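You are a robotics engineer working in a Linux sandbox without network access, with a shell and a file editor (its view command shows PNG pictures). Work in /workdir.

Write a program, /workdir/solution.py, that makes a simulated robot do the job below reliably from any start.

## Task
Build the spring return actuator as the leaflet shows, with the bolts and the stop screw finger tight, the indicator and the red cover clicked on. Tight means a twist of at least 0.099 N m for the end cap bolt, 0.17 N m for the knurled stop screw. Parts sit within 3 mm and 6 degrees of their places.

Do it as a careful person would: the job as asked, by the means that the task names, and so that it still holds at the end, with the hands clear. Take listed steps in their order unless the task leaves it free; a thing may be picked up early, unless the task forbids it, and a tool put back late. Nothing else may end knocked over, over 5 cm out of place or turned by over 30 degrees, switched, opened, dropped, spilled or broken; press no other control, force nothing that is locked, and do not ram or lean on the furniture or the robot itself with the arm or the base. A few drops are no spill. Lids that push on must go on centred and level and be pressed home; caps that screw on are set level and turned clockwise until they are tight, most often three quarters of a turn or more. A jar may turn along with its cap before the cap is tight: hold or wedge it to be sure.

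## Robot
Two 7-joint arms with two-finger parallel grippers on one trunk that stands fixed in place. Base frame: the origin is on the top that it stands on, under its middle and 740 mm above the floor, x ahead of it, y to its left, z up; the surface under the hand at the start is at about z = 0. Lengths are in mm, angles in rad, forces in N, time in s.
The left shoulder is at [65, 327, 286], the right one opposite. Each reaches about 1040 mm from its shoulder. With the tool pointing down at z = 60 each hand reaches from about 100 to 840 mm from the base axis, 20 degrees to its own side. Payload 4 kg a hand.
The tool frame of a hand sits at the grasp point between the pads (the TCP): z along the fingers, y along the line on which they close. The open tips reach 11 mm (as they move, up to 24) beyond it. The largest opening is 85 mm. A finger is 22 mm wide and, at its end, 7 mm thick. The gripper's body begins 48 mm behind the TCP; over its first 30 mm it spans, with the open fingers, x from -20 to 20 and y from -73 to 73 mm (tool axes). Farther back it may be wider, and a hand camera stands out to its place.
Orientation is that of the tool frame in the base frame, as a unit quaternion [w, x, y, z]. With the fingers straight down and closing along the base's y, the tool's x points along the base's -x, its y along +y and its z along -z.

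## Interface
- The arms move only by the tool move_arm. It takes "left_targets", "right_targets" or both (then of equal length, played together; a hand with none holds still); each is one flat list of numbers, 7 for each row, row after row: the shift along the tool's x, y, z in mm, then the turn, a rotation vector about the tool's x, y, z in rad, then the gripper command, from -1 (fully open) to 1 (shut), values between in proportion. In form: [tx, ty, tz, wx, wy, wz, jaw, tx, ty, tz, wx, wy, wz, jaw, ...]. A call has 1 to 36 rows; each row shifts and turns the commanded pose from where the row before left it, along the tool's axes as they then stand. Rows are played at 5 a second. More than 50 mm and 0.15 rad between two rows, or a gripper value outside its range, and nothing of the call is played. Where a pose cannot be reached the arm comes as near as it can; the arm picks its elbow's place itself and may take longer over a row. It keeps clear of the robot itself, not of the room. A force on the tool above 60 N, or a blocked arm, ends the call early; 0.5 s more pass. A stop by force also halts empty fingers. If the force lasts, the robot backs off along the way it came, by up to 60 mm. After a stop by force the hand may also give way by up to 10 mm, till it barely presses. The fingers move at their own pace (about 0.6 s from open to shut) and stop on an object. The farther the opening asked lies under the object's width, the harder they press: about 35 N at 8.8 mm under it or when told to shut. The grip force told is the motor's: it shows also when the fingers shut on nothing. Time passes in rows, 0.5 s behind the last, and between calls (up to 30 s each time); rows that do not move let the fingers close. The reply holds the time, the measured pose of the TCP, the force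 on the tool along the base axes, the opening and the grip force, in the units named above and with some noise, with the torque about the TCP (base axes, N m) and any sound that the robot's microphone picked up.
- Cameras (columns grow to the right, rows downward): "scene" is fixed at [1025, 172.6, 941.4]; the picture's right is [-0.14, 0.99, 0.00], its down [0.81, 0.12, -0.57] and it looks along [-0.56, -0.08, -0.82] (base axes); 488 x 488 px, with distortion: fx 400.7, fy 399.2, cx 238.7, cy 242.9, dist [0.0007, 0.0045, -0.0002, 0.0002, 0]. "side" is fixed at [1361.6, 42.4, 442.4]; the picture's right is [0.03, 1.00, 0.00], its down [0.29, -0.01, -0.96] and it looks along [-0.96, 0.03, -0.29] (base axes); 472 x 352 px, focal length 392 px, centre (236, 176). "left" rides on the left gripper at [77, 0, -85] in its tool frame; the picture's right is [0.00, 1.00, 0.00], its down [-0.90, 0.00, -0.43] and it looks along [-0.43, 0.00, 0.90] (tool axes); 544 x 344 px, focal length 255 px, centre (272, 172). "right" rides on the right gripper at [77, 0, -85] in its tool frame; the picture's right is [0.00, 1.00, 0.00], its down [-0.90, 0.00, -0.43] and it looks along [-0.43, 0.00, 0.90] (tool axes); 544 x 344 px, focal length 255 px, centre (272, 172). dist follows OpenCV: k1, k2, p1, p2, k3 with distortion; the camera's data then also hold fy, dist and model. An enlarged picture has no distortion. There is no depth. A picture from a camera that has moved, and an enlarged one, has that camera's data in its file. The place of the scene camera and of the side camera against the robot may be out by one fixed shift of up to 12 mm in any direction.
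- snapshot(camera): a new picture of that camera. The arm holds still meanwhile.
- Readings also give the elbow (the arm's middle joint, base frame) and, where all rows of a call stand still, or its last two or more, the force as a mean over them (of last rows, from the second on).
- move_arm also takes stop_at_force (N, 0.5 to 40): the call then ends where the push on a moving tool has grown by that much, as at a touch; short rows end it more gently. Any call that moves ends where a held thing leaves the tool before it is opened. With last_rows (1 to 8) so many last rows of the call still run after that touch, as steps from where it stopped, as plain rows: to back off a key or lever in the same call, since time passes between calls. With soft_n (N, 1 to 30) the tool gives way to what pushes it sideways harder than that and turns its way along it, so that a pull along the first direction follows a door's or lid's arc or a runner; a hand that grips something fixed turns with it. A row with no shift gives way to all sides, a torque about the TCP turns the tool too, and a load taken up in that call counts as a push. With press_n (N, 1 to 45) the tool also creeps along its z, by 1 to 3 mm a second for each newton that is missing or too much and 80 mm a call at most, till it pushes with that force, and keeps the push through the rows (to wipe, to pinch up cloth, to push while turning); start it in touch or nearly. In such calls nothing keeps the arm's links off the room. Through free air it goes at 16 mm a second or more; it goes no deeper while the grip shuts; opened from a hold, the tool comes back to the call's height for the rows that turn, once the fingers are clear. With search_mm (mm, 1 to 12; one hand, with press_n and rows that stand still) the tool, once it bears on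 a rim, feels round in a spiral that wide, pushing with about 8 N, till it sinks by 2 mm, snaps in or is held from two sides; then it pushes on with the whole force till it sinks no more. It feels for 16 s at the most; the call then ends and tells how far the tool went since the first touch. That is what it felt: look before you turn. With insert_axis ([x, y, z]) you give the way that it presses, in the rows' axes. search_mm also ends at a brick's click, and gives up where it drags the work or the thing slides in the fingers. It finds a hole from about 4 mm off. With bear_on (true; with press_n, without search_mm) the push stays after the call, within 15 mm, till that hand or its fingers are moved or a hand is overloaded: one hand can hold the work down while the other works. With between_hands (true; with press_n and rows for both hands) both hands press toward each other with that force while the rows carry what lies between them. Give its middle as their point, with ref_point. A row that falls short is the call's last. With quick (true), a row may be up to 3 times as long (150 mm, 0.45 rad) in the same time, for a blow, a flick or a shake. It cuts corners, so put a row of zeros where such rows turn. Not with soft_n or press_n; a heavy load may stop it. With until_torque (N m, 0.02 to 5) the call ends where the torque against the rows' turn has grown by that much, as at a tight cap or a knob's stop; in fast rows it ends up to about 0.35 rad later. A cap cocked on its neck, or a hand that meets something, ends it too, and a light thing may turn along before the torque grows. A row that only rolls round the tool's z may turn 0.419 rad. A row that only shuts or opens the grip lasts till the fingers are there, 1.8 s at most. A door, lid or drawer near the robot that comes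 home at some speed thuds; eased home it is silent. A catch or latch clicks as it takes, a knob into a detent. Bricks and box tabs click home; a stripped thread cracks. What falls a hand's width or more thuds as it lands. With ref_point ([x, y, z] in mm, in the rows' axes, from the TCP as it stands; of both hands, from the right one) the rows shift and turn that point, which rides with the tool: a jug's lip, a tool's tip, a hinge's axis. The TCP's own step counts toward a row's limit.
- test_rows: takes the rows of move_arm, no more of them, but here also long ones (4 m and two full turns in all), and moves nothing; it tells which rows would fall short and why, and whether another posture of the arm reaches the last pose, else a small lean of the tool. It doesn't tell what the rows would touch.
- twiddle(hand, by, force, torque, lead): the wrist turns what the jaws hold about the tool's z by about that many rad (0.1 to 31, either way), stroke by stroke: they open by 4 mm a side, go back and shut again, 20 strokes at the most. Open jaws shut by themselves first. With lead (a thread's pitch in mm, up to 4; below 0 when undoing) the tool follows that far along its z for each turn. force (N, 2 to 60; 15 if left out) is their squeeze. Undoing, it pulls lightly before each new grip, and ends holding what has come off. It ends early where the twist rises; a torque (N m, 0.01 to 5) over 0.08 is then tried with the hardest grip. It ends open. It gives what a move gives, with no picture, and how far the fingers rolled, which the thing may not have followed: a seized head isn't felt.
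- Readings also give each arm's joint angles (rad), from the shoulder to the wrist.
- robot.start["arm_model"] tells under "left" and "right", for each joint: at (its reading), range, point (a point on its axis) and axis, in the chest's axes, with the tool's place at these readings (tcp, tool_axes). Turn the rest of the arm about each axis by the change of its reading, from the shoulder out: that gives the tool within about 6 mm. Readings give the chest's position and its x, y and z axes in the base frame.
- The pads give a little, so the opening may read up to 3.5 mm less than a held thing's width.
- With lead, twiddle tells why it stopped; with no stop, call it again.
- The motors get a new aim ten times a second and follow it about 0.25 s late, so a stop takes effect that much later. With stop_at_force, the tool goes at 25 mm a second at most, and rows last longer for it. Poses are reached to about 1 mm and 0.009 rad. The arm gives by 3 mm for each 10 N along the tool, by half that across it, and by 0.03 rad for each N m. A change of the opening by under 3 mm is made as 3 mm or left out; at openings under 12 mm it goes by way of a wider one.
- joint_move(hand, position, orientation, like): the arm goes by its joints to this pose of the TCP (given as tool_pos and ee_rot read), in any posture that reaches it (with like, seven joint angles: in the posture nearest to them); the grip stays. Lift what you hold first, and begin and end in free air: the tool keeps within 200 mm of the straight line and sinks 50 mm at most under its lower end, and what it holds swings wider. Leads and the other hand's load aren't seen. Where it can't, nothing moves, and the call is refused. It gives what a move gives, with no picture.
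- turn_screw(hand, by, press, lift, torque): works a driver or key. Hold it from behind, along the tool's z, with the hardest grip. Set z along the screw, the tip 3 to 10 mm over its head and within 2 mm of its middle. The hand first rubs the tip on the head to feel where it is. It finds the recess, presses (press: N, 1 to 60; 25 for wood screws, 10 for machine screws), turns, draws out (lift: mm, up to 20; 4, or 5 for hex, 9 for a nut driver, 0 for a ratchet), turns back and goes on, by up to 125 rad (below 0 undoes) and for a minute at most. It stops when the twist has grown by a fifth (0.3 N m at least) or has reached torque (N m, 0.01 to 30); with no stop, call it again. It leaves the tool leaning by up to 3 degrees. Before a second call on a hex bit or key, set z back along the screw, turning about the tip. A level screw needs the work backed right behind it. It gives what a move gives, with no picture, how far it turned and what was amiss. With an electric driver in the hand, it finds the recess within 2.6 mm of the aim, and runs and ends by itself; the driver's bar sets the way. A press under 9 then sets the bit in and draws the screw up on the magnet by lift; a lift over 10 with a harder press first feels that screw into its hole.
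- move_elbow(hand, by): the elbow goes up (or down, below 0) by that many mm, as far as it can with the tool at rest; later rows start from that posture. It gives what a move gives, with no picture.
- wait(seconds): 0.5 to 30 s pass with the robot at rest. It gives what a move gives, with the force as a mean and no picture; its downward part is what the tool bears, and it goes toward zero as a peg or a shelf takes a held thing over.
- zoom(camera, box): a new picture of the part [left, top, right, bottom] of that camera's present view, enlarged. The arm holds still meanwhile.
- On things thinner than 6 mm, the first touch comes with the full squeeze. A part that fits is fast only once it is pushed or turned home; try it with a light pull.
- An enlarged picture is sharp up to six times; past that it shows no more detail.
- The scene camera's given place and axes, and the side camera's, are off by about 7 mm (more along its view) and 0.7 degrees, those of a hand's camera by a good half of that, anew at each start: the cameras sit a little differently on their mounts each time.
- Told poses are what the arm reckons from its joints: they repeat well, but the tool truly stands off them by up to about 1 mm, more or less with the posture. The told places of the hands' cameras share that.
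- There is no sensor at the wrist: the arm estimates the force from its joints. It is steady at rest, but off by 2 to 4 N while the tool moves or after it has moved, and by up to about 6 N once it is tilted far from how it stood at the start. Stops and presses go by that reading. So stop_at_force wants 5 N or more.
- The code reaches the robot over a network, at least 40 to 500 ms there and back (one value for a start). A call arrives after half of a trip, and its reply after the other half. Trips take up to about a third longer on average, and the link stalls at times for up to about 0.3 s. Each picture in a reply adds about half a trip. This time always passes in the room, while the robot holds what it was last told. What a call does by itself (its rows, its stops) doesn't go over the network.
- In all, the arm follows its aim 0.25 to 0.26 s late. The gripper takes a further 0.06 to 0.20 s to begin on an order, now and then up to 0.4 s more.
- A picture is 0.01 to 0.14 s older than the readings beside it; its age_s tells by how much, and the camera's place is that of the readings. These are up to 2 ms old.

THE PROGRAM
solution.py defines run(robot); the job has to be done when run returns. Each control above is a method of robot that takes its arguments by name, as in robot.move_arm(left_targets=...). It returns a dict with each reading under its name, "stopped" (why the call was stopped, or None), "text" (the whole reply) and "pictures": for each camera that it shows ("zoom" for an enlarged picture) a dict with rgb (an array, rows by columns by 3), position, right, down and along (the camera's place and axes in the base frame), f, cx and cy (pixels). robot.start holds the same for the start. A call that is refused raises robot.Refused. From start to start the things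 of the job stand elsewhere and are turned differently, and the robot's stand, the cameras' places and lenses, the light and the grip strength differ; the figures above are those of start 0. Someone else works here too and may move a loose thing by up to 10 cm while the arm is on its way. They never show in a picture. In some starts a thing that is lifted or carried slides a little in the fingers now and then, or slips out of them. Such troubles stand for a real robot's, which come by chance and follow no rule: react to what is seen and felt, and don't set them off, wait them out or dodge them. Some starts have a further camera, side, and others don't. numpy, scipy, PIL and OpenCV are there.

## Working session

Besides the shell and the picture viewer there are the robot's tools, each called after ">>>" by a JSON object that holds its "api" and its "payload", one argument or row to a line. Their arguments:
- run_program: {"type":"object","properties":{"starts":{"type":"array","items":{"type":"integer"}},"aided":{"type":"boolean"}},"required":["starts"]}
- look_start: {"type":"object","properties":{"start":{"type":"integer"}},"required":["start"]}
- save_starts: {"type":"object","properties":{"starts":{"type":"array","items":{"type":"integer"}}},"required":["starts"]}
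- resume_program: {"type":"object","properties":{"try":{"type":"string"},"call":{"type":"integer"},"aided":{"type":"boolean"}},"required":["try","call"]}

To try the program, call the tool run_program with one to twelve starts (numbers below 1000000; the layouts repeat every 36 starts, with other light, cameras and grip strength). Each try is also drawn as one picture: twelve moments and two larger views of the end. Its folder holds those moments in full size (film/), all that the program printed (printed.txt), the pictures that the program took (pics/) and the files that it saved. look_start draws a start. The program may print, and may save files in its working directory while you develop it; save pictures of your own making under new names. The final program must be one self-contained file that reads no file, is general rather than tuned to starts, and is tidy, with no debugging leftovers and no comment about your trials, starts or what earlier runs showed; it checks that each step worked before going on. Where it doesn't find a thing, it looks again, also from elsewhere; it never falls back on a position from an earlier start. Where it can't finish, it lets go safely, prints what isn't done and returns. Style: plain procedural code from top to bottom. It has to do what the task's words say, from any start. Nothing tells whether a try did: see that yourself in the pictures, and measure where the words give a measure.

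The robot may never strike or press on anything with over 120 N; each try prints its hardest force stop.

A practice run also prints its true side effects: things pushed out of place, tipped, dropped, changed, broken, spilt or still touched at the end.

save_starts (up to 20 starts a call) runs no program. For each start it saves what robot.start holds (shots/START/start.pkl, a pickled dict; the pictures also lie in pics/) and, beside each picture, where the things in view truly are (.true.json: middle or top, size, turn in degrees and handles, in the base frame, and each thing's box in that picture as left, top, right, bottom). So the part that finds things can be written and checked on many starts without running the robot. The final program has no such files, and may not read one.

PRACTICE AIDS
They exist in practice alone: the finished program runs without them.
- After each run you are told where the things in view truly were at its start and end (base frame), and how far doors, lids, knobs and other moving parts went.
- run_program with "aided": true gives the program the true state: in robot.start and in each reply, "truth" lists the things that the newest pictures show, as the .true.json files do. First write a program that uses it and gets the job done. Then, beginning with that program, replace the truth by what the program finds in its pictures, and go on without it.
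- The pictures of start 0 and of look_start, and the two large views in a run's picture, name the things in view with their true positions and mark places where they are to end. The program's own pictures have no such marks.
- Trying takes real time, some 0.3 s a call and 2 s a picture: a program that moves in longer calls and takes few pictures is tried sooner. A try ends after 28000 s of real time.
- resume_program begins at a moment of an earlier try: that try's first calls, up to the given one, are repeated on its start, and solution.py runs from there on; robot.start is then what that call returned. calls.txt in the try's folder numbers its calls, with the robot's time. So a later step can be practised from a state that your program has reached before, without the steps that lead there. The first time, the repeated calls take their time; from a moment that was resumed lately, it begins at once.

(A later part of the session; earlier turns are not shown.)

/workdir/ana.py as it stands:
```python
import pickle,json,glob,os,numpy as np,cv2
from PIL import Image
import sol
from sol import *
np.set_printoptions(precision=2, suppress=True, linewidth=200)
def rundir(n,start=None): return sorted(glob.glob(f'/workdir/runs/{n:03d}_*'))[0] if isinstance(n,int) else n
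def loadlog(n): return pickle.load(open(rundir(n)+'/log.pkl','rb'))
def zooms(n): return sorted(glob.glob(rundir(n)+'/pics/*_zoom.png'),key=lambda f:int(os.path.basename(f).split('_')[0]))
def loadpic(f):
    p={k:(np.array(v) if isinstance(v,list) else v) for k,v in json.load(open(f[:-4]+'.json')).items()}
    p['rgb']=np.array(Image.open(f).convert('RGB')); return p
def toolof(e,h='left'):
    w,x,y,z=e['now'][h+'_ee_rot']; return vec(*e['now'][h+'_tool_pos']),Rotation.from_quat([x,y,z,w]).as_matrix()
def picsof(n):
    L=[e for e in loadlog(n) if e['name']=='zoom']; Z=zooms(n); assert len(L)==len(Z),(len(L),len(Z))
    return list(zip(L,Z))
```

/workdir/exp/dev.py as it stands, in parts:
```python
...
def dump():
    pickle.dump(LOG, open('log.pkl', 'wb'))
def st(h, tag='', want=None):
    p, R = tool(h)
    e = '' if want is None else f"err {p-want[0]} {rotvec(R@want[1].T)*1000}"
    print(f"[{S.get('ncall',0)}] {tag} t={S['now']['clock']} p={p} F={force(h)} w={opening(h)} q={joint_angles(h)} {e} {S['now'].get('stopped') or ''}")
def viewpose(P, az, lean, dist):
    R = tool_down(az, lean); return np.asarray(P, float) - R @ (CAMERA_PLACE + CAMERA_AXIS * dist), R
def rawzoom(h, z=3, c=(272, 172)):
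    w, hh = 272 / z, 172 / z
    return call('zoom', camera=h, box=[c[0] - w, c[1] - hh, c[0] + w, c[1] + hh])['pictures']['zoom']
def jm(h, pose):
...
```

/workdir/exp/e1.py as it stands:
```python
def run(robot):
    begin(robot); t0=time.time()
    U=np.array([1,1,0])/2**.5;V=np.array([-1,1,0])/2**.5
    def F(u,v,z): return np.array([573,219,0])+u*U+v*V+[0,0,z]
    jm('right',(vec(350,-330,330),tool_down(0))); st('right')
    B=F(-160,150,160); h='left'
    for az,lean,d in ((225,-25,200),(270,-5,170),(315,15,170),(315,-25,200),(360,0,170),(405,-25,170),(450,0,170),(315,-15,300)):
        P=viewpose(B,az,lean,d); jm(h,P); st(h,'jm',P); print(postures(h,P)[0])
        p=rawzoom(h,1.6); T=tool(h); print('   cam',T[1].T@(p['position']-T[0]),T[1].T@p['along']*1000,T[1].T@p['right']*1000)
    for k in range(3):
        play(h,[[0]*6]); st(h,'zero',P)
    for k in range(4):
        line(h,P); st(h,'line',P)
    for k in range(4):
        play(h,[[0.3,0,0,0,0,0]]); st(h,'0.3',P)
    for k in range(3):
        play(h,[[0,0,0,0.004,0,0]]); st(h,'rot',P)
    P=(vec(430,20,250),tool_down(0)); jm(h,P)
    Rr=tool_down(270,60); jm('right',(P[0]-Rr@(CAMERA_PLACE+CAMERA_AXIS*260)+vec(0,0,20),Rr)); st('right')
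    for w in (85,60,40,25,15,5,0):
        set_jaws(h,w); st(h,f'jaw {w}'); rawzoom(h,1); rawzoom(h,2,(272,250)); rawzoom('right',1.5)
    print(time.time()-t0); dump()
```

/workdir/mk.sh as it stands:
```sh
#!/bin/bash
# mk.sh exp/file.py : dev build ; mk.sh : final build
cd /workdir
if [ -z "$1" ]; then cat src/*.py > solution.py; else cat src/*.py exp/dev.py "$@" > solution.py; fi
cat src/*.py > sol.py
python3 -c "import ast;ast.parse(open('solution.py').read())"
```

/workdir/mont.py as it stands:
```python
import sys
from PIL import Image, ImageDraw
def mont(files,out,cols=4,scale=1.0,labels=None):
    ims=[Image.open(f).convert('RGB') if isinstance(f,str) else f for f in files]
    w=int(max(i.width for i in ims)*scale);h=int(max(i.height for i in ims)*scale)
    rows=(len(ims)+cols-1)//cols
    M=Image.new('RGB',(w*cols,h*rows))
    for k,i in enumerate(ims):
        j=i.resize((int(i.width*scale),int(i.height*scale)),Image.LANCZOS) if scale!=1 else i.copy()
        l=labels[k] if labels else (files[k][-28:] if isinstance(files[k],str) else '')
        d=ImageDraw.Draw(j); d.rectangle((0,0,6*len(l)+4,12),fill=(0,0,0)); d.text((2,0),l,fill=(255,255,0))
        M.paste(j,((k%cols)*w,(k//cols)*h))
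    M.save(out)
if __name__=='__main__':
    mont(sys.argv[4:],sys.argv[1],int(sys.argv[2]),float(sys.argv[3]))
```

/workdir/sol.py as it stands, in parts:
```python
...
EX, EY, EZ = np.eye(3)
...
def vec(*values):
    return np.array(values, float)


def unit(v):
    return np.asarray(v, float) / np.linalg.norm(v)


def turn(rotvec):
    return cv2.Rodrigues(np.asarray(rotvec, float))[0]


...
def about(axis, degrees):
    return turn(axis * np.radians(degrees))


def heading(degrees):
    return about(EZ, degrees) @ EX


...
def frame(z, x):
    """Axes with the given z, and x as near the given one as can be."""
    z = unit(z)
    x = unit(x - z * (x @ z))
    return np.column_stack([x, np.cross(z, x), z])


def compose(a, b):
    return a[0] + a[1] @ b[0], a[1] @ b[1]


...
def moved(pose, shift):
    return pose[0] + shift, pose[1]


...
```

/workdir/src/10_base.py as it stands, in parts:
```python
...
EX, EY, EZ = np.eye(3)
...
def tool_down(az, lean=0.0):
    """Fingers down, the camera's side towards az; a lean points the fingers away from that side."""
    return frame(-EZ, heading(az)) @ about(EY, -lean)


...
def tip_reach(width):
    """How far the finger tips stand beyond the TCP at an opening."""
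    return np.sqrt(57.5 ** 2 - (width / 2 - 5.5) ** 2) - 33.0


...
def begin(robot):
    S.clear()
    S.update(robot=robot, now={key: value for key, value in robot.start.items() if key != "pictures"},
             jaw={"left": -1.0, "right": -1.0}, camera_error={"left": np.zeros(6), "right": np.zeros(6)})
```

View /workdir/v/a.png

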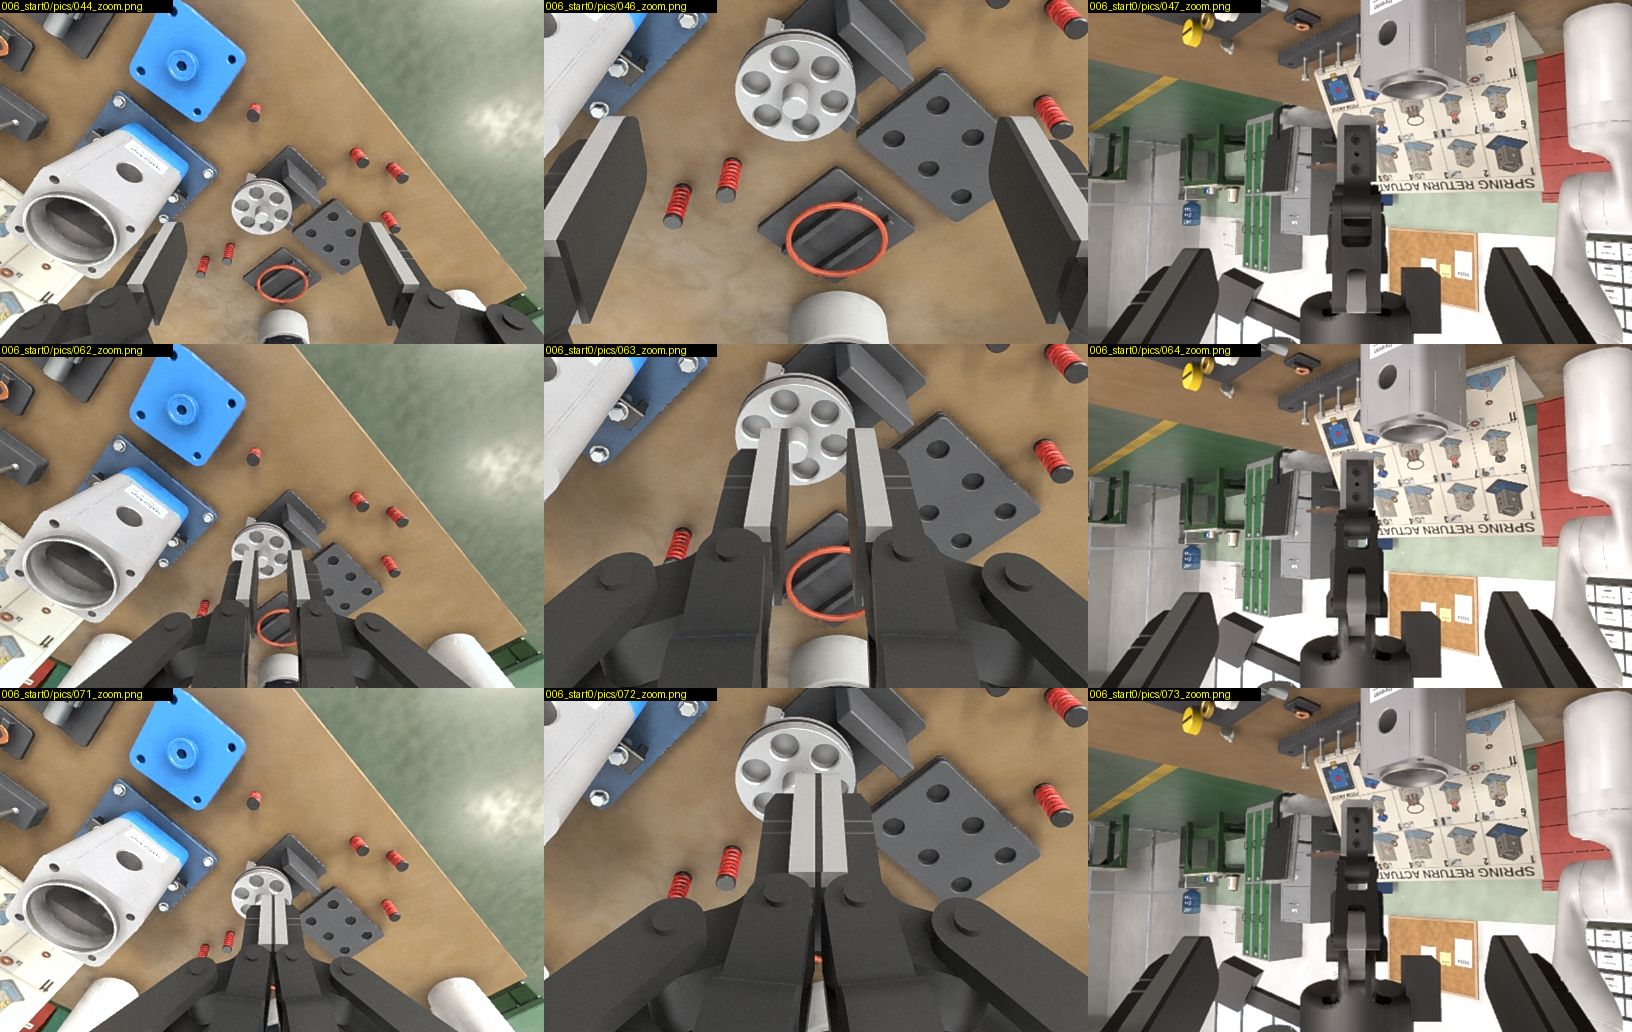

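```bash
cd /workdir
cat > src/20_vision.py <<'E'

# ---------------------------------------------------------------- pictures and outlines

def place_camera(pic, error):
    """Puts a picture's camera where it truly is: its told place, corrected by the calibration."""
    pic["at"], pic["axes"] = compose(pic["told"], (error[:3], turn(error[3:])))


def picture(raw, error=np.zeros(6), fingers=()):
    U, _, Vt = np.linalg.svd(np.column_stack([raw["right"], raw["down"], raw["along"]]))
    pic = {"rgb": raw["rgb"].astype(np.float32), "told": (vec(*raw["position"]), U @ Vt), "f": raw["f"],
           "centre": vec(raw["cx"], raw["cy"]) - 0.5, "fingers": list(fingers), "slopes": {}}
    place_camera(pic, error)
    return pic


def project(pic, X):
    Y = (X - pic["at"]) @ pic["axes"]
    return Y[..., :2] / np.maximum(Y[..., 2:], 1.0) * pic["f"] + pic["centre"]


def rays(pic, uv):
    xy = (np.asarray(uv, float) - pic["centre"]) / pic["f"]
    return np.concatenate([xy, np.ones_like(xy[..., :1])], -1) @ pic["axes"].T


def on_level(pic, uv, z):
    d = rays(pic, uv)
    return pic["at"] + d * (z - pic["at"][2]) / d[..., 2:]


def inside(pic, uv, margin=0):
    height, width = pic["rgb"].shape[:2]
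    return (uv.min(-1) >= margin) & (uv[..., 0] <= width - 1 - margin) & (uv[..., 1] <= height - 1 - margin)


def sample(image, uv):
    uv = np.asarray(uv, np.float32)
    flat = uv.reshape(-1, 2)
    padded = np.concatenate([flat, np.zeros((-len(flat) % 256, 2), np.float32)]).reshape(-1, 256, 2)
    values = cv2.remap(image, padded, None, cv2.INTER_LINEAR, borderMode=cv2.BORDER_REPLICATE)
    return values.reshape(-1, *image.shape[2:])[:len(flat)].reshape(uv.shape[:-1] + image.shape[2:])


def slopes(pic, blur):
    """The colour structure tensor (xx, xy, yy) of a picture, evened out between dark and bright."""
    blur = round(float(blur) * 2) / 2
    if blur not in pic["slopes"]:
        smooth = cv2.GaussianBlur(np.sqrt(pic["rgb"] + 12) * 22, (0, 0), max(blur, 0.7))
        gx, gy = (cv2.Sobel(smooth, cv2.CV_32F, dx, 1 - dx) * max(blur, 1.0) / 8 for dx in (1, 0))
        pic["slopes"][blur] = np.dstack([(gx * gx).mean(2), (gx * gy).mean(2), (gy * gy).mean(2)])
    return pic["slopes"][blur]


def shape(rings=(), lines=(), rounds=(), boxes=(), tubes=(), spacing=1.5):
    """A thing's looks. Rings are (x, y, z, r), rounds solid cylinders (x, y, z0, z1, r), tubes (z, r, thickness)."""
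    points, tangents = [np.zeros((0, 3))], [np.zeros((0, 3))]
    for x, y, z, r in rings:
        a = np.linspace(0, 2 * np.pi, max(16, int(2 * np.pi * r / spacing)), endpoint=False)
        points.append(np.column_stack([x + r * np.cos(a), y + r * np.sin(a), np.full_like(a, z)]))
        tangents.append(np.column_stack([-np.sin(a), np.cos(a), 0 * a]))
    for a, b in lines:
        a, b = vec(*a), vec(*b)
        n = max(2, int(np.linalg.norm(b - a) / spacing))
        points.append(a + np.outer((np.arange(n) + 0.5) / n, b - a))
        tangents.append(np.tile(unit(b - a), (n, 1)))
    return {"points": np.concatenate(points), "tangents": np.concatenate(tangents), "rounds": list(rounds),
            "boxes": [(vec(*lo), vec(*hi)) for lo, hi in boxes], "tubes": list(tubes), "spacing": spacing}


def hidden(form, pose, X, eye, slack=0.15):
    """Which of the points X the solids of a thing hide from the eye."""
    P = (X - pose[0]) @ pose[1]
    D = (eye - pose[0]) @ pose[1] - P
    D[np.abs(D) < 1e-9] = 1e-9
    hit = np.zeros(len(X), bool)
    for x, y, z0, z1, r in form["rounds"]:
        ends = np.sort((vec(z0 + slack, z1 - slack) - P[:, 2:]) / D[:, 2:], axis=1)
        off = P[:, :2] - (x, y)
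        a, b = (D[:, :2] ** 2).sum(1), (off * D[:, :2]).sum(1)
        square = b * b - a * ((off ** 2).sum(1) - (r - slack) ** 2)
        root = np.sqrt(np.maximum(square, 0))
        enter, leave = np.maximum((-b - root) / a, ends[:, 0]), np.minimum((-b + root) / a, ends[:, 1])
        hit |= (square > 0) & (enter < leave) & (leave > 0) & (enter < 1)
    for lo, hi in form["boxes"]:
        ends = np.sort(np.stack([(lo + slack - P) / D, (hi - slack - P) / D]), axis=0)
        enter, leave = ends[0].max(1), ends[1].min(1)
        hit |= (enter < leave) & (leave > 0) & (enter < 1)
    return hit


def outline(form, pose, pic, blockers=()):
    """Points on the edges of a thing that a picture can show, and their directions, in the thing's own frame."""
    eye = (pic["at"] - pose[0]) @ pose[1]
    points, tangents = [form["points"]], [form["tangents"]]
    for x, y, z0, z1, r in form["rounds"]:
        off = eye[:2] - (x, y)
        if z1 - z0 > 2 and np.hypot(*off) > 2 * r and form.get("walls", True):
            n = max(2, int((z1 - z0) / form["spacing"]))
            z = z0 + (z1 - z0) * (np.arange(n) + 0.5) / n
            for side in (-1, 1):
                a = np.arctan2(off[1], off[0]) + side * np.arccos(r / np.hypot(*off))
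                points.append(np.column_stack([np.full(n, x + r * np.cos(a)), np.full(n, y + r * np.sin(a)), z]))
                tangents.append(np.tile(EZ, (n, 1)))
    for z, r, thickness in form["tubes"]:
        core = shape(rings=[(0, 0, z, r)], spacing=form["spacing"])
        across = np.cross(core["tangents"], eye - core["points"])
        across *= thickness / 2 / np.linalg.norm(across, axis=1)[:, None]
        points += [core["points"] + across, core["points"] - across]
        tangents += [core["tangents"]] * 2
    points, tangents = np.concatenate(points), np.concatenate(tangents)
    X = points @ pose[1].T + pose[0]
    seen = inside(pic, project(pic, X), 3) & ~hidden(form, pose, X, pic["at"])
    for other, other_pose in [*pic["fingers"], *blockers]:
        seen &= ~hidden(other, other_pose, X, pic["at"])
    return points[seen], tangents[seen]


def traced(pic, pose, points, tangents):
    """Where outline points fall in a picture, the normals there, and the pixels to a millimetre."""
    X = points @ pose[1].T + pose[0]
    uv = project(pic, X)
    along = project(pic, X + 0.1 * tangents @ pose[1].T) - uv
    normal = along[:, ::-1] * (1, -1) / (np.linalg.norm(along, axis=1)[:, None] + 1e-9)
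    return uv, normal, pic["f"] / np.maximum((X - pic["at"]) @ pic["axes"][:, 2], 1.0)


def across_edge(tensor, normal):
    nx, ny = normal[..., 0], normal[..., 1]
    return tensor[..., 0] * nx * nx + 2 * tensor[..., 1] * nx * ny + tensor[..., 2] * ny * ny


def agreement(pic, uv, normal, blur):
    """From -1 to 1: how well the picture's edges run as the outline does."""
    tensor = sample(slopes(pic, blur), uv)
    total = tensor[..., 0] + tensor[..., 2]
    return (2 * across_edge(tensor, normal) - total) / (total + 16.0)


def nearest_edges(pic, uv, normal, reach):
    """How far along each normal the likeliest edge lies (pixels), and a weight for it."""
    steps = np.linspace(-1, 1, 21) * (reach + 1)
    tensor = sample(slopes(pic, max(1.0, min(reach / 5, 2.5))), uv[:, None] + steps[:, None] * normal[:, None])
    across = across_edge(tensor, normal[:, None])
    strength = np.sqrt(np.maximum(across, 0))
    left, mid, right = strength[:, :-2], strength[:, 1:-1], strength[:, 2:]
    aligned = (across > 0.8 * (tensor[..., 0] + tensor[..., 2]))[:, 1:-1]
    worth = np.where((mid >= left) & (mid > right) & aligned, mid ** 2 / (mid ** 2 + 12.0), 0)
    best = np.argmax(worth * mid ** 0.25 * np.exp(-0.8 * (steps[1:-1] / reach) ** 2), axis=1)
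    at = np.arange(len(uv)), best
    fine = 0.5 * (left[at] - right[at]) / np.minimum(left[at] - 2 * mid[at] + right[at], -1e-6)
    return steps[1:-1][best] + np.clip(fine, -0.5, 0.5) * (steps[1] - steps[0]), worth[at]


def freedom(shifts=(), turns=()):
    """The ways a pose may be off: shifts (mm) and turns (degrees), each as long as its likely error."""
    return np.array([[*s, 0, 0, 0] for s in shifts] + [[0, 0, 0, *np.radians(t)] for t in turns], float)


def nudged(pose, twist):
    return pose[0] + twist[:3], turn(twist[3:]) @ pose[1]


def fit(form, pose, pics, free, reach=2.0, blockers=()):
    """Draws a thing's pose onto the edges in the pictures. Gives the pose and the share of its outline that fits."""
    x, share, start = np.zeros(len(free)), 0.0, pose
    for span in np.geomspace(max(reach, 0.4), 0.3, 7):
        A, b, weights, fits = [], [], [], []
        for pic in pics:
            points, tangents = outline(form, pose, pic, blockers)
            if len(points) < 8:
                continue
            uv, normal, scale = traced(pic, pose, points, tangents)
            pixels = max(span * np.median(scale), 1.5)
            offset, weight = nearest_edges(pic, uv, normal, pixels)
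            tried = [nudged(pose, way * 1e-3) for way in free]
            A.append(np.column_stack([((project(pic, points @ R.T + p) - uv) * normal).sum(1) * 1e3
                                      for p, R in tried]) / pixels)
            b.append(offset / pixels)
            weights.append(weight)
            fits.append(np.clip(2 * weight, 0, 1) * (np.abs(offset) < 0.75 * pixels))
        if not A:
            return start, 0.0
        A, b, weights, share = np.concatenate(A), np.concatenate(b), np.concatenate(weights), np.concatenate(fits).mean()
        step = np.zeros(len(free))
        for _ in range(5):
            w = weights / (1 + ((b - A @ step) / 0.4) ** 2) ** 2
            step = np.linalg.solve((A.T * w) @ A + np.eye(len(free)), (A.T * w) @ b - x)
        x += step
        pose = nudged(start, x @ free)
    return pose, share


def scan(form, poses, pic, ways, reach, blockers=(), step=None):
    """Tries each pose at a grid of shifts along two ways; gives (score, pose) for each, best first."""
    step = step or max(0.7, reach / 14)
    side = np.arange(-np.ceil(reach / step), np.ceil(reach / step) + 1) * step
    shifts = (side[:, None, None] * ways[0] + side[None, :, None] * ways[1]).reshape(-1, 3)
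    found = []
    for pose in poses:
        points, tangents = outline(form, pose, pic, blockers)
        if len(points) < 8:
            continue
        keep = np.unique(np.linspace(0, len(points) - 1, 260).astype(int))
        _, normal, scale = traced(pic, pose, points[keep], tangents[keep])
        uv = project(pic, points[keep] @ pose[1].T + pose[0] + shifts[:, None])
        score = (agreement(pic, uv, normal, np.clip(0.45 * step * np.median(scale), 1, 5)) * inside(pic, uv)).mean(1)
        found.append((score.max(), moved(pose, shifts[score.argmax()])))
    return sorted(found, key=lambda entry: -entry[0])

E
cat >> ana.py <<'E'
def draw(pic,items,k=2,crop=None,color=(0,255,0),blockers=()):
    im=cv2.resize(np.clip(pic['rgb'],0,255).astype(np.uint8),None,fx=k,fy=k,interpolation=cv2.INTER_CUBIC)
    for form,pose in items:
        p,t=outline(form,pose,pic,blockers)
        if len(p)==0: continue
        uv=(project(pic,p@pose[1].T+pose[0])+0.5)*k-0.5
        for u,v in uv: cv2.circle(im,(int(round(u*16)),int(round(v*16))),12,color,-1,cv2.LINE_AA,4)
    if crop: im=im[crop[1]*k:crop[3]*k,crop[0]*k:crop[2]*k]
    return Image.fromarray(im)
def ortho(pic,pose,lo,hi,ppm,z=0,grid=5):
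    "rectified view of plane z in the frame pose, with ticks"
    xs=np.arange(lo[0],hi[0],1/ppm); ys=np.arange(hi[1],lo[1],-1/ppm)
    P=np.dstack([*np.meshgrid(xs,ys),np.full((len(ys),len(xs)),z)])
    im=np.clip(sample(pic['rgb'],project(pic,P@pose[1].T+pose[0])),0,255).astype(np.uint8).copy()
    for x in np.arange(np.ceil(lo[0]/grid)*grid,hi[0],grid):
        u=int(round((x-lo[0])*ppm))
        for y in np.arange(np.ceil(lo[1]/grid)*grid,hi[1],grid):
            v=int(round((hi[1]-y)*ppm)); cv2.circle(im,(u,v),1,(255,0,255),-1)
            if u<grid*ppm and y%(2*grid)==0: cv2.putText(im,f'{y:g}',(0,v),0,0.4,(0,255,0))
        if x%(2*grid)==0: cv2.putText(im,f'{x:g}',(u-8,im.shape[0]-3),0,0.4,(0,255,0))
    return Image.fromarray(im)
from mont import mont
E
./mk.sh exp/e1.py; python3 - <<'E'
from ana import *
Z=zooms(6)[:8]
pics=[picture(loadpic(f)) for f in Z]
obs=[]
B=vec(353.8,212,152)
for p in pics:
    g=p['rgb'].mean(2); o=[]
    lab,n=ndimage.label(g<70)
    for a in (0,90,180,270):
        uv=project(p,B+51*heading(a))
        best=None
        for i,sl in enumerate(ndimage.find_objects(lab)):
            m=lab[sl]==i+1
            if 30<m.sum()<600:
                c=np.array(ndimage.center_of_mass(m))[::-1]+(sl[1].start,sl[0].start)
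                if best is None or np.linalg.norm(c-uv)<np.linalg.norm(best-uv): best=c
        o.append(best)
    obs.append(np.array(o)); print(np.array(o).ravel())
def res(x):
    r=[]
    for p,o in zip(pics,obs):
        place_camera(p,x[5:11]); r.append(project(p,np.array([x[:3]+x[4]*heading(a+x[3]) for a in (0,90,180,270)]))-o)
    return np.ravel(r)
s=least_squares(res,np.r_[B,0,51,np.zeros(6)],loss='soft_l1'); print(s.x[:8],s.x[8:]*1000); print(res(s.x).reshape(8,8))
F=(s.x[:3],about(EZ,45))
mont([ortho(pics[i],F,(-52,-52),(52,52),8) for i in (0,1)],'v/a.png',2)
E
```

```text
[176.54 245.6  312.25 245.49 312.02 109.42 176.19 109.54]
[133.69 146.83 250.32 247.01 362.3  146.79 246.    24.9 ]
[174.21  53.87 197.98 196.47 348.36 195.01 370.99  53.44]
[203.96  79.5  204.58 216.09 340.72 215.64 340.78  79.31]
[300.5   22.89 182.45 145.26 295.56 240.55 413.38 144.49]
[384.16  99.56 225.8  100.34 226.62 258.27 341.59 253.65]
[404.71 189.47 298.53  79.48 185.43 189.06 292.37 276.32]
[223.81 105.18 225.39 198.55 317.25 198.6  319.78 105.43]
[365.02 201.33 148.26   0.44  51.2   -0.6   -4.01  -5.19] [-3.86  1.18 -8.91]
[[-0.07 -0.2  -0.16 -0.24 -0.02 -0.13 -0.31  0.07]
 [-0.16 -0.49 -0.29 -0.6   0.48  0.1  -0.63 -0.15]
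 [ 0.08  0.26  0.2  -0.97 -0.59  0.74 -0.17  0.43]
 [ 0.36  0.04  0.4  -0.13  0.35 -0.06  0.18 -0.22]
 [-0.19 -0.08 -0.61  0.62 -0.48  0.52 -0.42  0.14]
 [-0.08  0.18  0.19  0.16  0.31  0.01 42.85  3.85]
 [ 0.11 -0.63  0.26 -0.27  0.38 -0.41  0.34 -0.76]
 [-0.4   0.2  -0.17  0.14  0.07  0.21 -0.27  0.14]]
```

View /workdir/v/a.png

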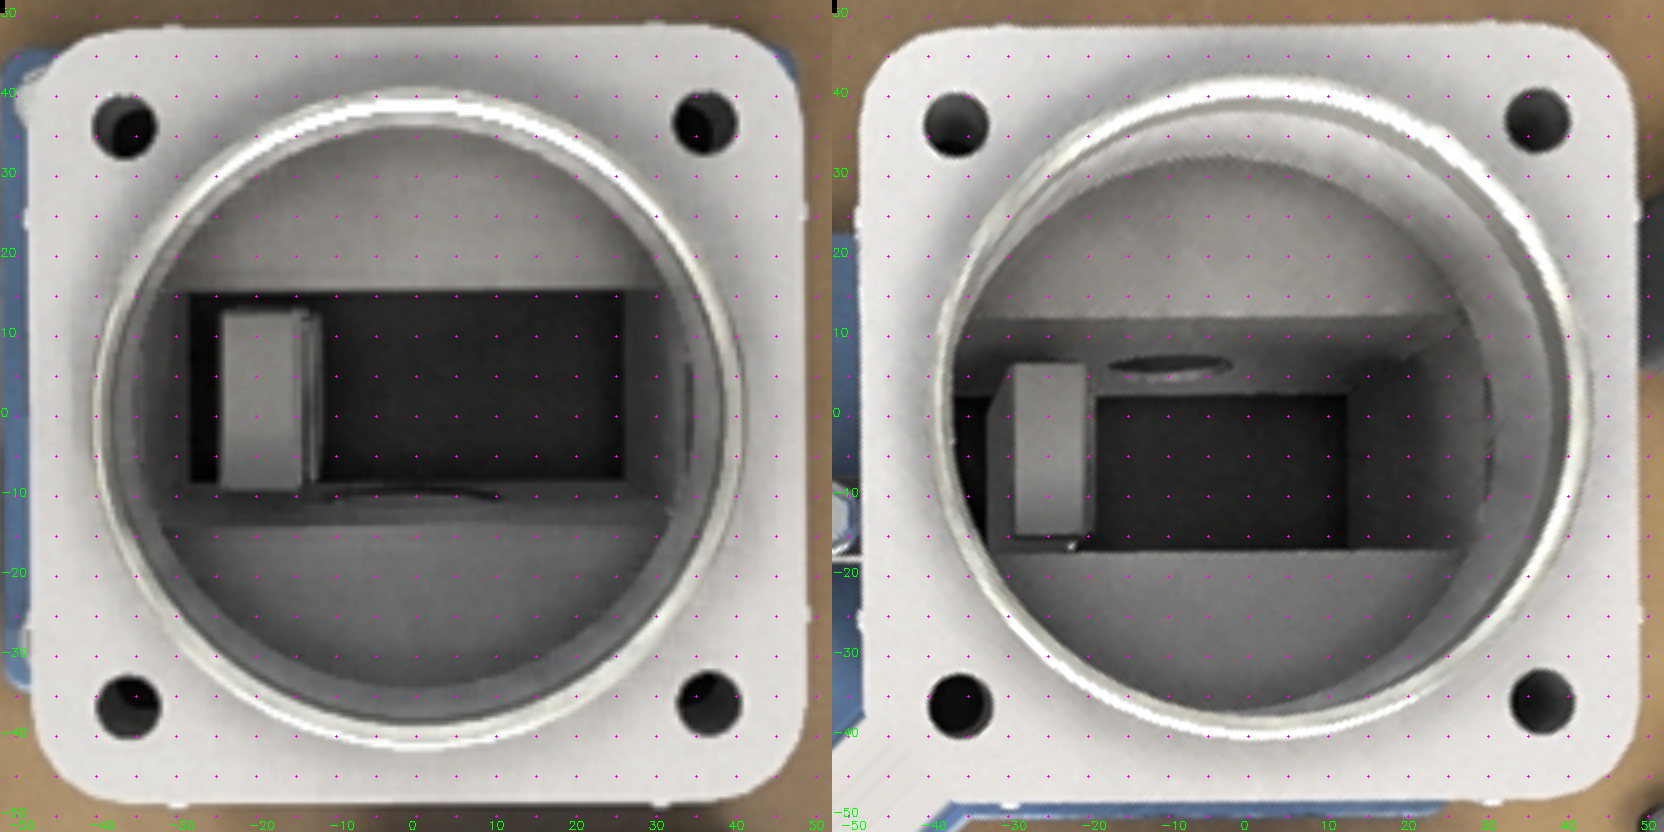

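```bash
cd /workdir; cat > cal0.py <<'E'
from ana import *
def holes_obs(Z,B):
    pics=[picture(loadpic(f)) for f in Z]; obs=[]
    for p in pics:
        g=p['rgb'].mean(2); o=[]
        lab,n=ndimage.label(g<110); cs=[]
        for i,sl in enumerate(ndimage.find_objects(lab)):
            m=lab[sl]==i+1
            if 30<m.sum()<900: cs.append(np.array(ndimage.center_of_mass(m))[::-1]+(sl[1].start,sl[0].start))
        cs=np.array(cs)
        for a in (0,90,180,270):
            uv=project(p,B+51*heading(a)); o.append(cs[np.argmin(np.linalg.norm(cs-uv,axis=1))])
        obs.append(np.array(o))
    return pics,obs
def ba(Z,B=vec(365,201,149),rad=None,verbose=False):
    pics,obs=holes_obs(Z,B)
    def res(x):
        r=[]
        for p,o in zip(pics,obs):
            place_camera(p,x[5:11]); r.append(project(p,np.array([x[:3]+(rad or x[4])*heading(a+x[3]) for a in (0,90,180,270)]))-o)
        return np.ravel(r)
    s=least_squares(res,np.r_[B,0,51,np.zeros(6)],loss='cauchy',f_scale=0.7,x_scale=np.r_[np.ones(8),.01,.01,.01]) if 0 else least_squares(res,np.r_[B,0,51,np.zeros(6)],loss='soft_l1',f_scale=0.3)
    if verbose: print(s.x[:8],s.x[8:]*1000,np.median(np.abs(res(s.x))))
    return s.x
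if __name__=='__main__':
    for Z in (zooms(6)[:8],zooms(4)[:6],zooms(6)[:8]+zooms(4)[:6]):
        ba(Z,verbose=True); x=ba(Z,rad=36*2**.5,verbose=True)
    np.save('cal0.npy',x)
E
python3 cal0.py; python3 - <<'E'
from ana import *
x=np.load('cal0.npy'); P=picsof(6)
ims=[]
for i in (9,15,21,27):
    e,f=P[i]; p=picture(loadpic(f),x[5:]); T=toolof(e); print(e['now']['left_width'],tip_reach(e['now']['left_width']))
    Fr=(T[0]+T[1]@vec(11,0,0),T[1]@np.column_stack([EY,EZ,EX]))
    ims.append(ortho(p,Fr,(-10,-35),(60,30),7))
mont(ims,'v/a.png',4)
E
```

```text
[364.89 201.39 148.75   0.24  51.07  -0.58  -4.28  -4.87] [-5.25  1.02 -5.85] 0.12906230499963556
[364.85 201.43 148.79   0.24  51.91  -0.57  -4.29  -4.32] [-5.36  0.99 -5.82] 0.12254912484339364
[364.87 201.29 149.12  -0.17  50.85  -0.42  -4.01  -4.3 ] [-4.16  0.14  1.14] 0.1374936934142852
[364.88 201.27 149.11  -0.17  38.88  -0.43  -4.01  -4.59] [-4.15  0.15  1.12] 0.1377475494220164
[364.88 201.35 148.89   0.09  51.02  -0.53  -4.12  -4.86] [-4.53  0.75 -3.27] 0.14188347645009358
[364.86 201.37 148.92   0.08  54.19  -0.52  -4.14  -4.43] [-4.66  0.75 -3.11] 0.13472200237264076
85.2 10.929944229420549
40.3 22.602405523502306
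15.1 24.463444901954844
0.0 24.23635208501674
```

View /workdir/v/a.png

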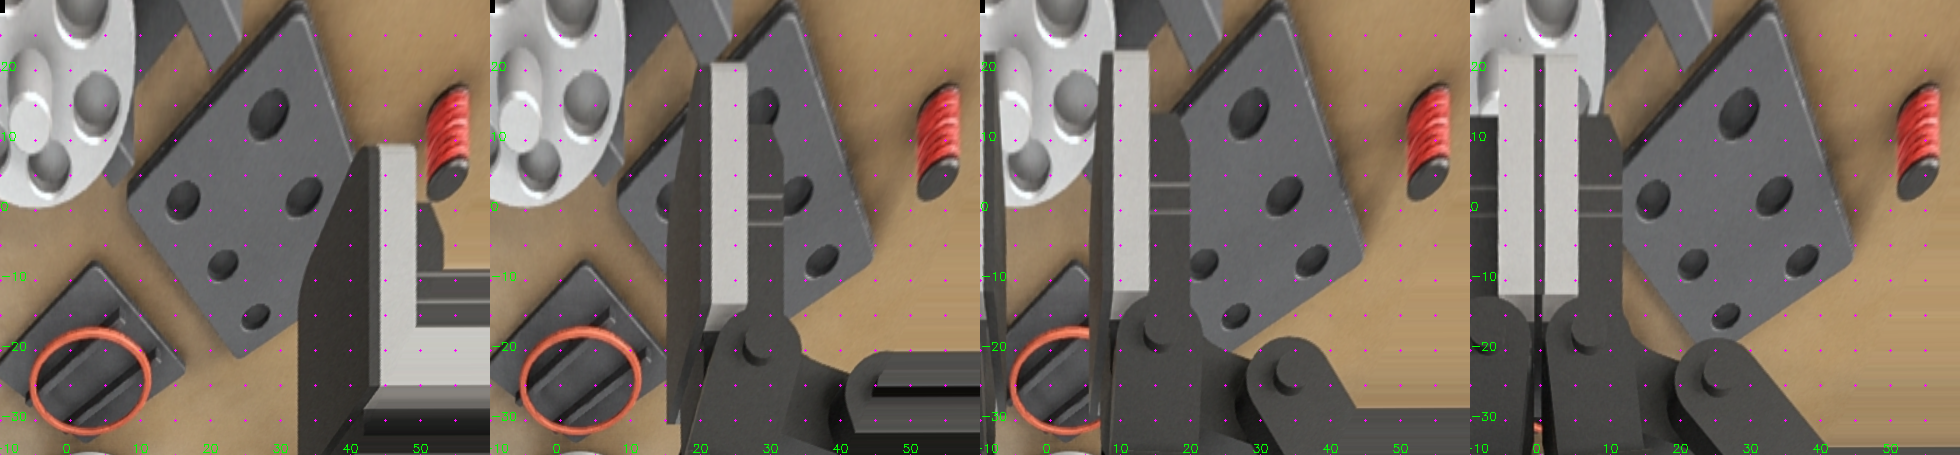

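```bash
cd /workdir
cat >> ana.py <<'E'
def pic0(run,name):
    x=np.load('/workdir/cal0.npy'); return picture(loadpic(f'{rundir(run)}/pics/{name:03d}_zoom.png'),x[5:])
B0=(vec(364.87,201.35,0),about(EZ,45))
def inB(p,R=np.eye(3)): return compose(B0,(vec(*p),R))
E
python3 - <<'E'
from ana import *
Rv=np.column_stack([EY,-EX,EZ])
Fv=np.column_stack([EX,EZ,-EY])
a=ortho(pic0(4,41),inB((160,-135,19),Rv),(-66,-17),(66,17),14,grid=2.5)
ims=[ortho(pic0(4,43),inB((218,-129,22.5),Rv),(-20,-20),(20,20),12,grid=2.5),ortho(pic0(4,45),inB((270,-135,20.5),Rv),(-20,-20),(20,20),12,grid=2.5),ortho(pic0(4,28),inB((324,-135,24.5),Rv),(-20,-20),(20,20),12,grid=2.5),
ortho(pic0(4,18),inB((0,-48,100),Fv),(-20,-20),(20,20),12,grid=2.5),
ortho(pic0(4,35),inB((218,-140,22.5),Fv),(-20,-20),(20,20),12,grid=2.5),ortho(pic0(4,33),inB((270,-139,20.5),Fv),(-20,-20),(20,20),12,grid=2.5),ortho(pic0(4,31),inB((324,-143,24.5),Fv),(-20,-20),(20,20),12,grid=2.5),ortho(pic0(4,50),inB((324,-127,24.5),Fv),(-20,-20),(20,20),12,grid=2.5)]
mont(ims,'v/b.png',4); b=Image.open('v/b.png'); M=Image.new('RGB',(b.width,b.height+a.height)); M.paste(a,(0,0)); M.paste(b,(0,a.height)); M.save('v/a.png')
E
```

```text
(no output)
```

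View /workdir/v/a.png

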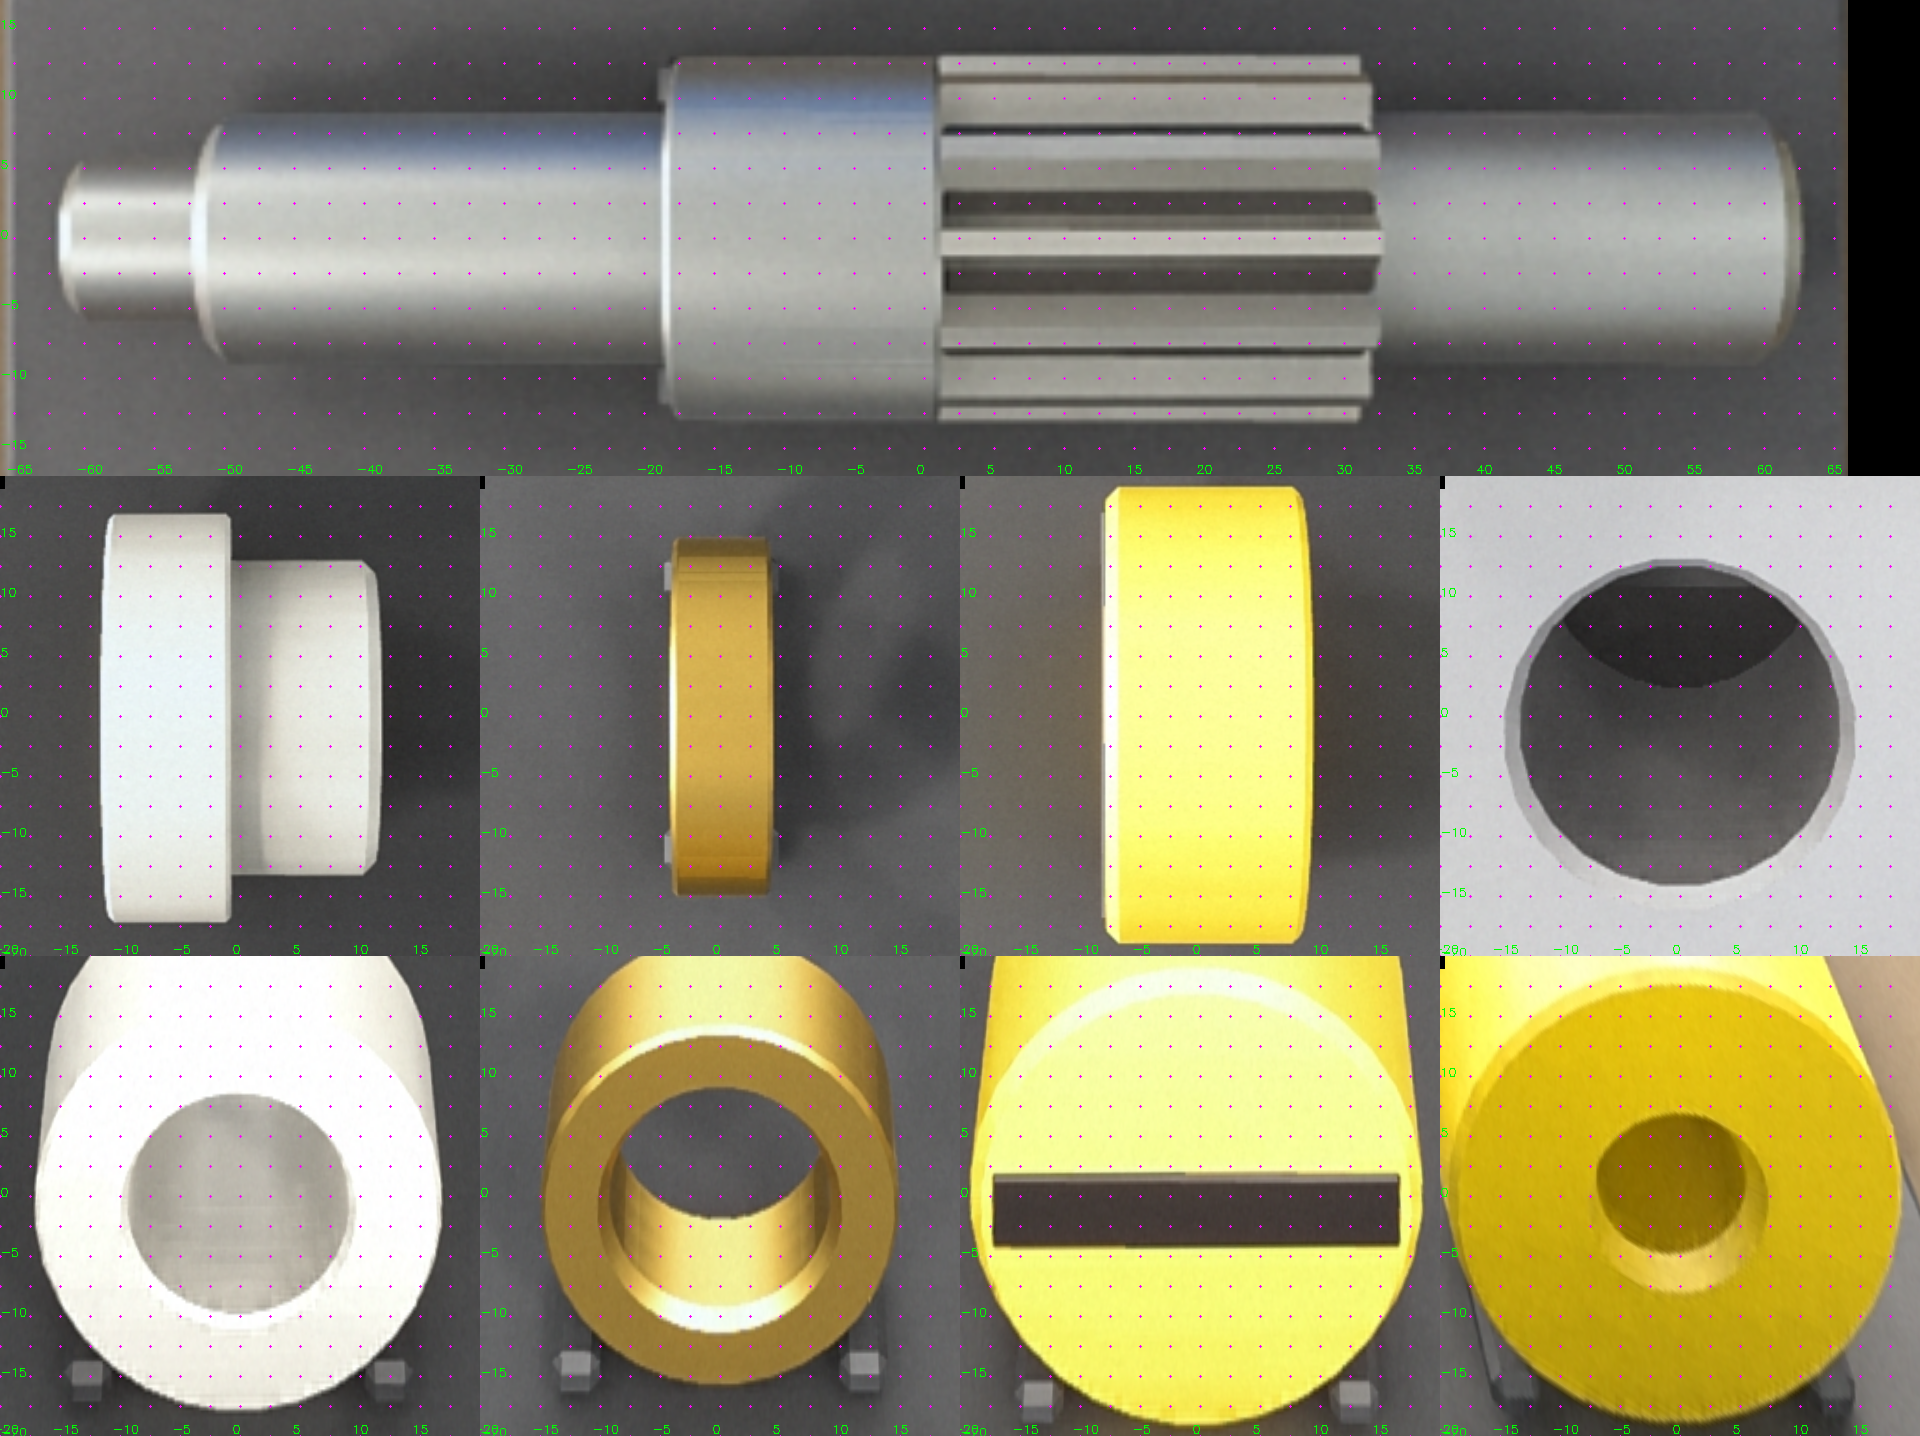

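```bash
cd /workdir
python3 - <<'E'
from ana import *
p=picture(loadpic('shots/0/pics/000_scene.png'))
print(on_level(p,[257,345],12),on_level(p,[367,353],10),on_level(p,[188,194],8),on_level(p,[330,358],25))
E
cat > exp/e2.py <<'E'
def run(robot):
    begin(robot); t0=time.time()
    jm('right',(vec(350,-380,330),tool_down(0))); h='left'
    def see(P,az,lean,d,z):
        Q=viewpose(P,az,lean,d)
        if jm(h,Q): st(h,'',Q); rawzoom(h,z)
    see([655,155,8],315,-25,230,3); see([655,155,8],315,25,230,3)
    see([680,405,10],315,-25,230,3); see([680,405,10],350,10,230,3); see([680,405,10],430,10,260,3)
    see([497,115,35],315,-25,200,2.2); see([497,115,35],315,35,230,2.2)
    see([334,34,55],315,-25,230,2.5);see([334,34,55],315,40,250,2.2);see([334,34,55],20,40,250,2.2);see([334,34,55],45,20,300,2.2);see([334,34,55],260,30,280,2.2)
    see([381,-96,20],315,30,230,5); see([381,-96,30],315,-25,230,5)
    see([250,-40,10],315,-25,330,1.5)
    see([138,4,17],0,-5,230,2.2); see([138,4,17],340,20,260,2.5)
    see([462,378,40],315,30,230,3.5);see([518,331,16],315,35,230,6)
    see([330,420,100],315,10,420,1)
    see([450,420,100],350,0,450,1)
    print(time.time()-t0); dump()
E
./mk.sh exp/e2.py
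```

```text
[678.33 167.84  12.  ] [659.61 428.46  10.  ] [228.62 -99.62   8.  ] [689.82 339.02  25.  ]
```

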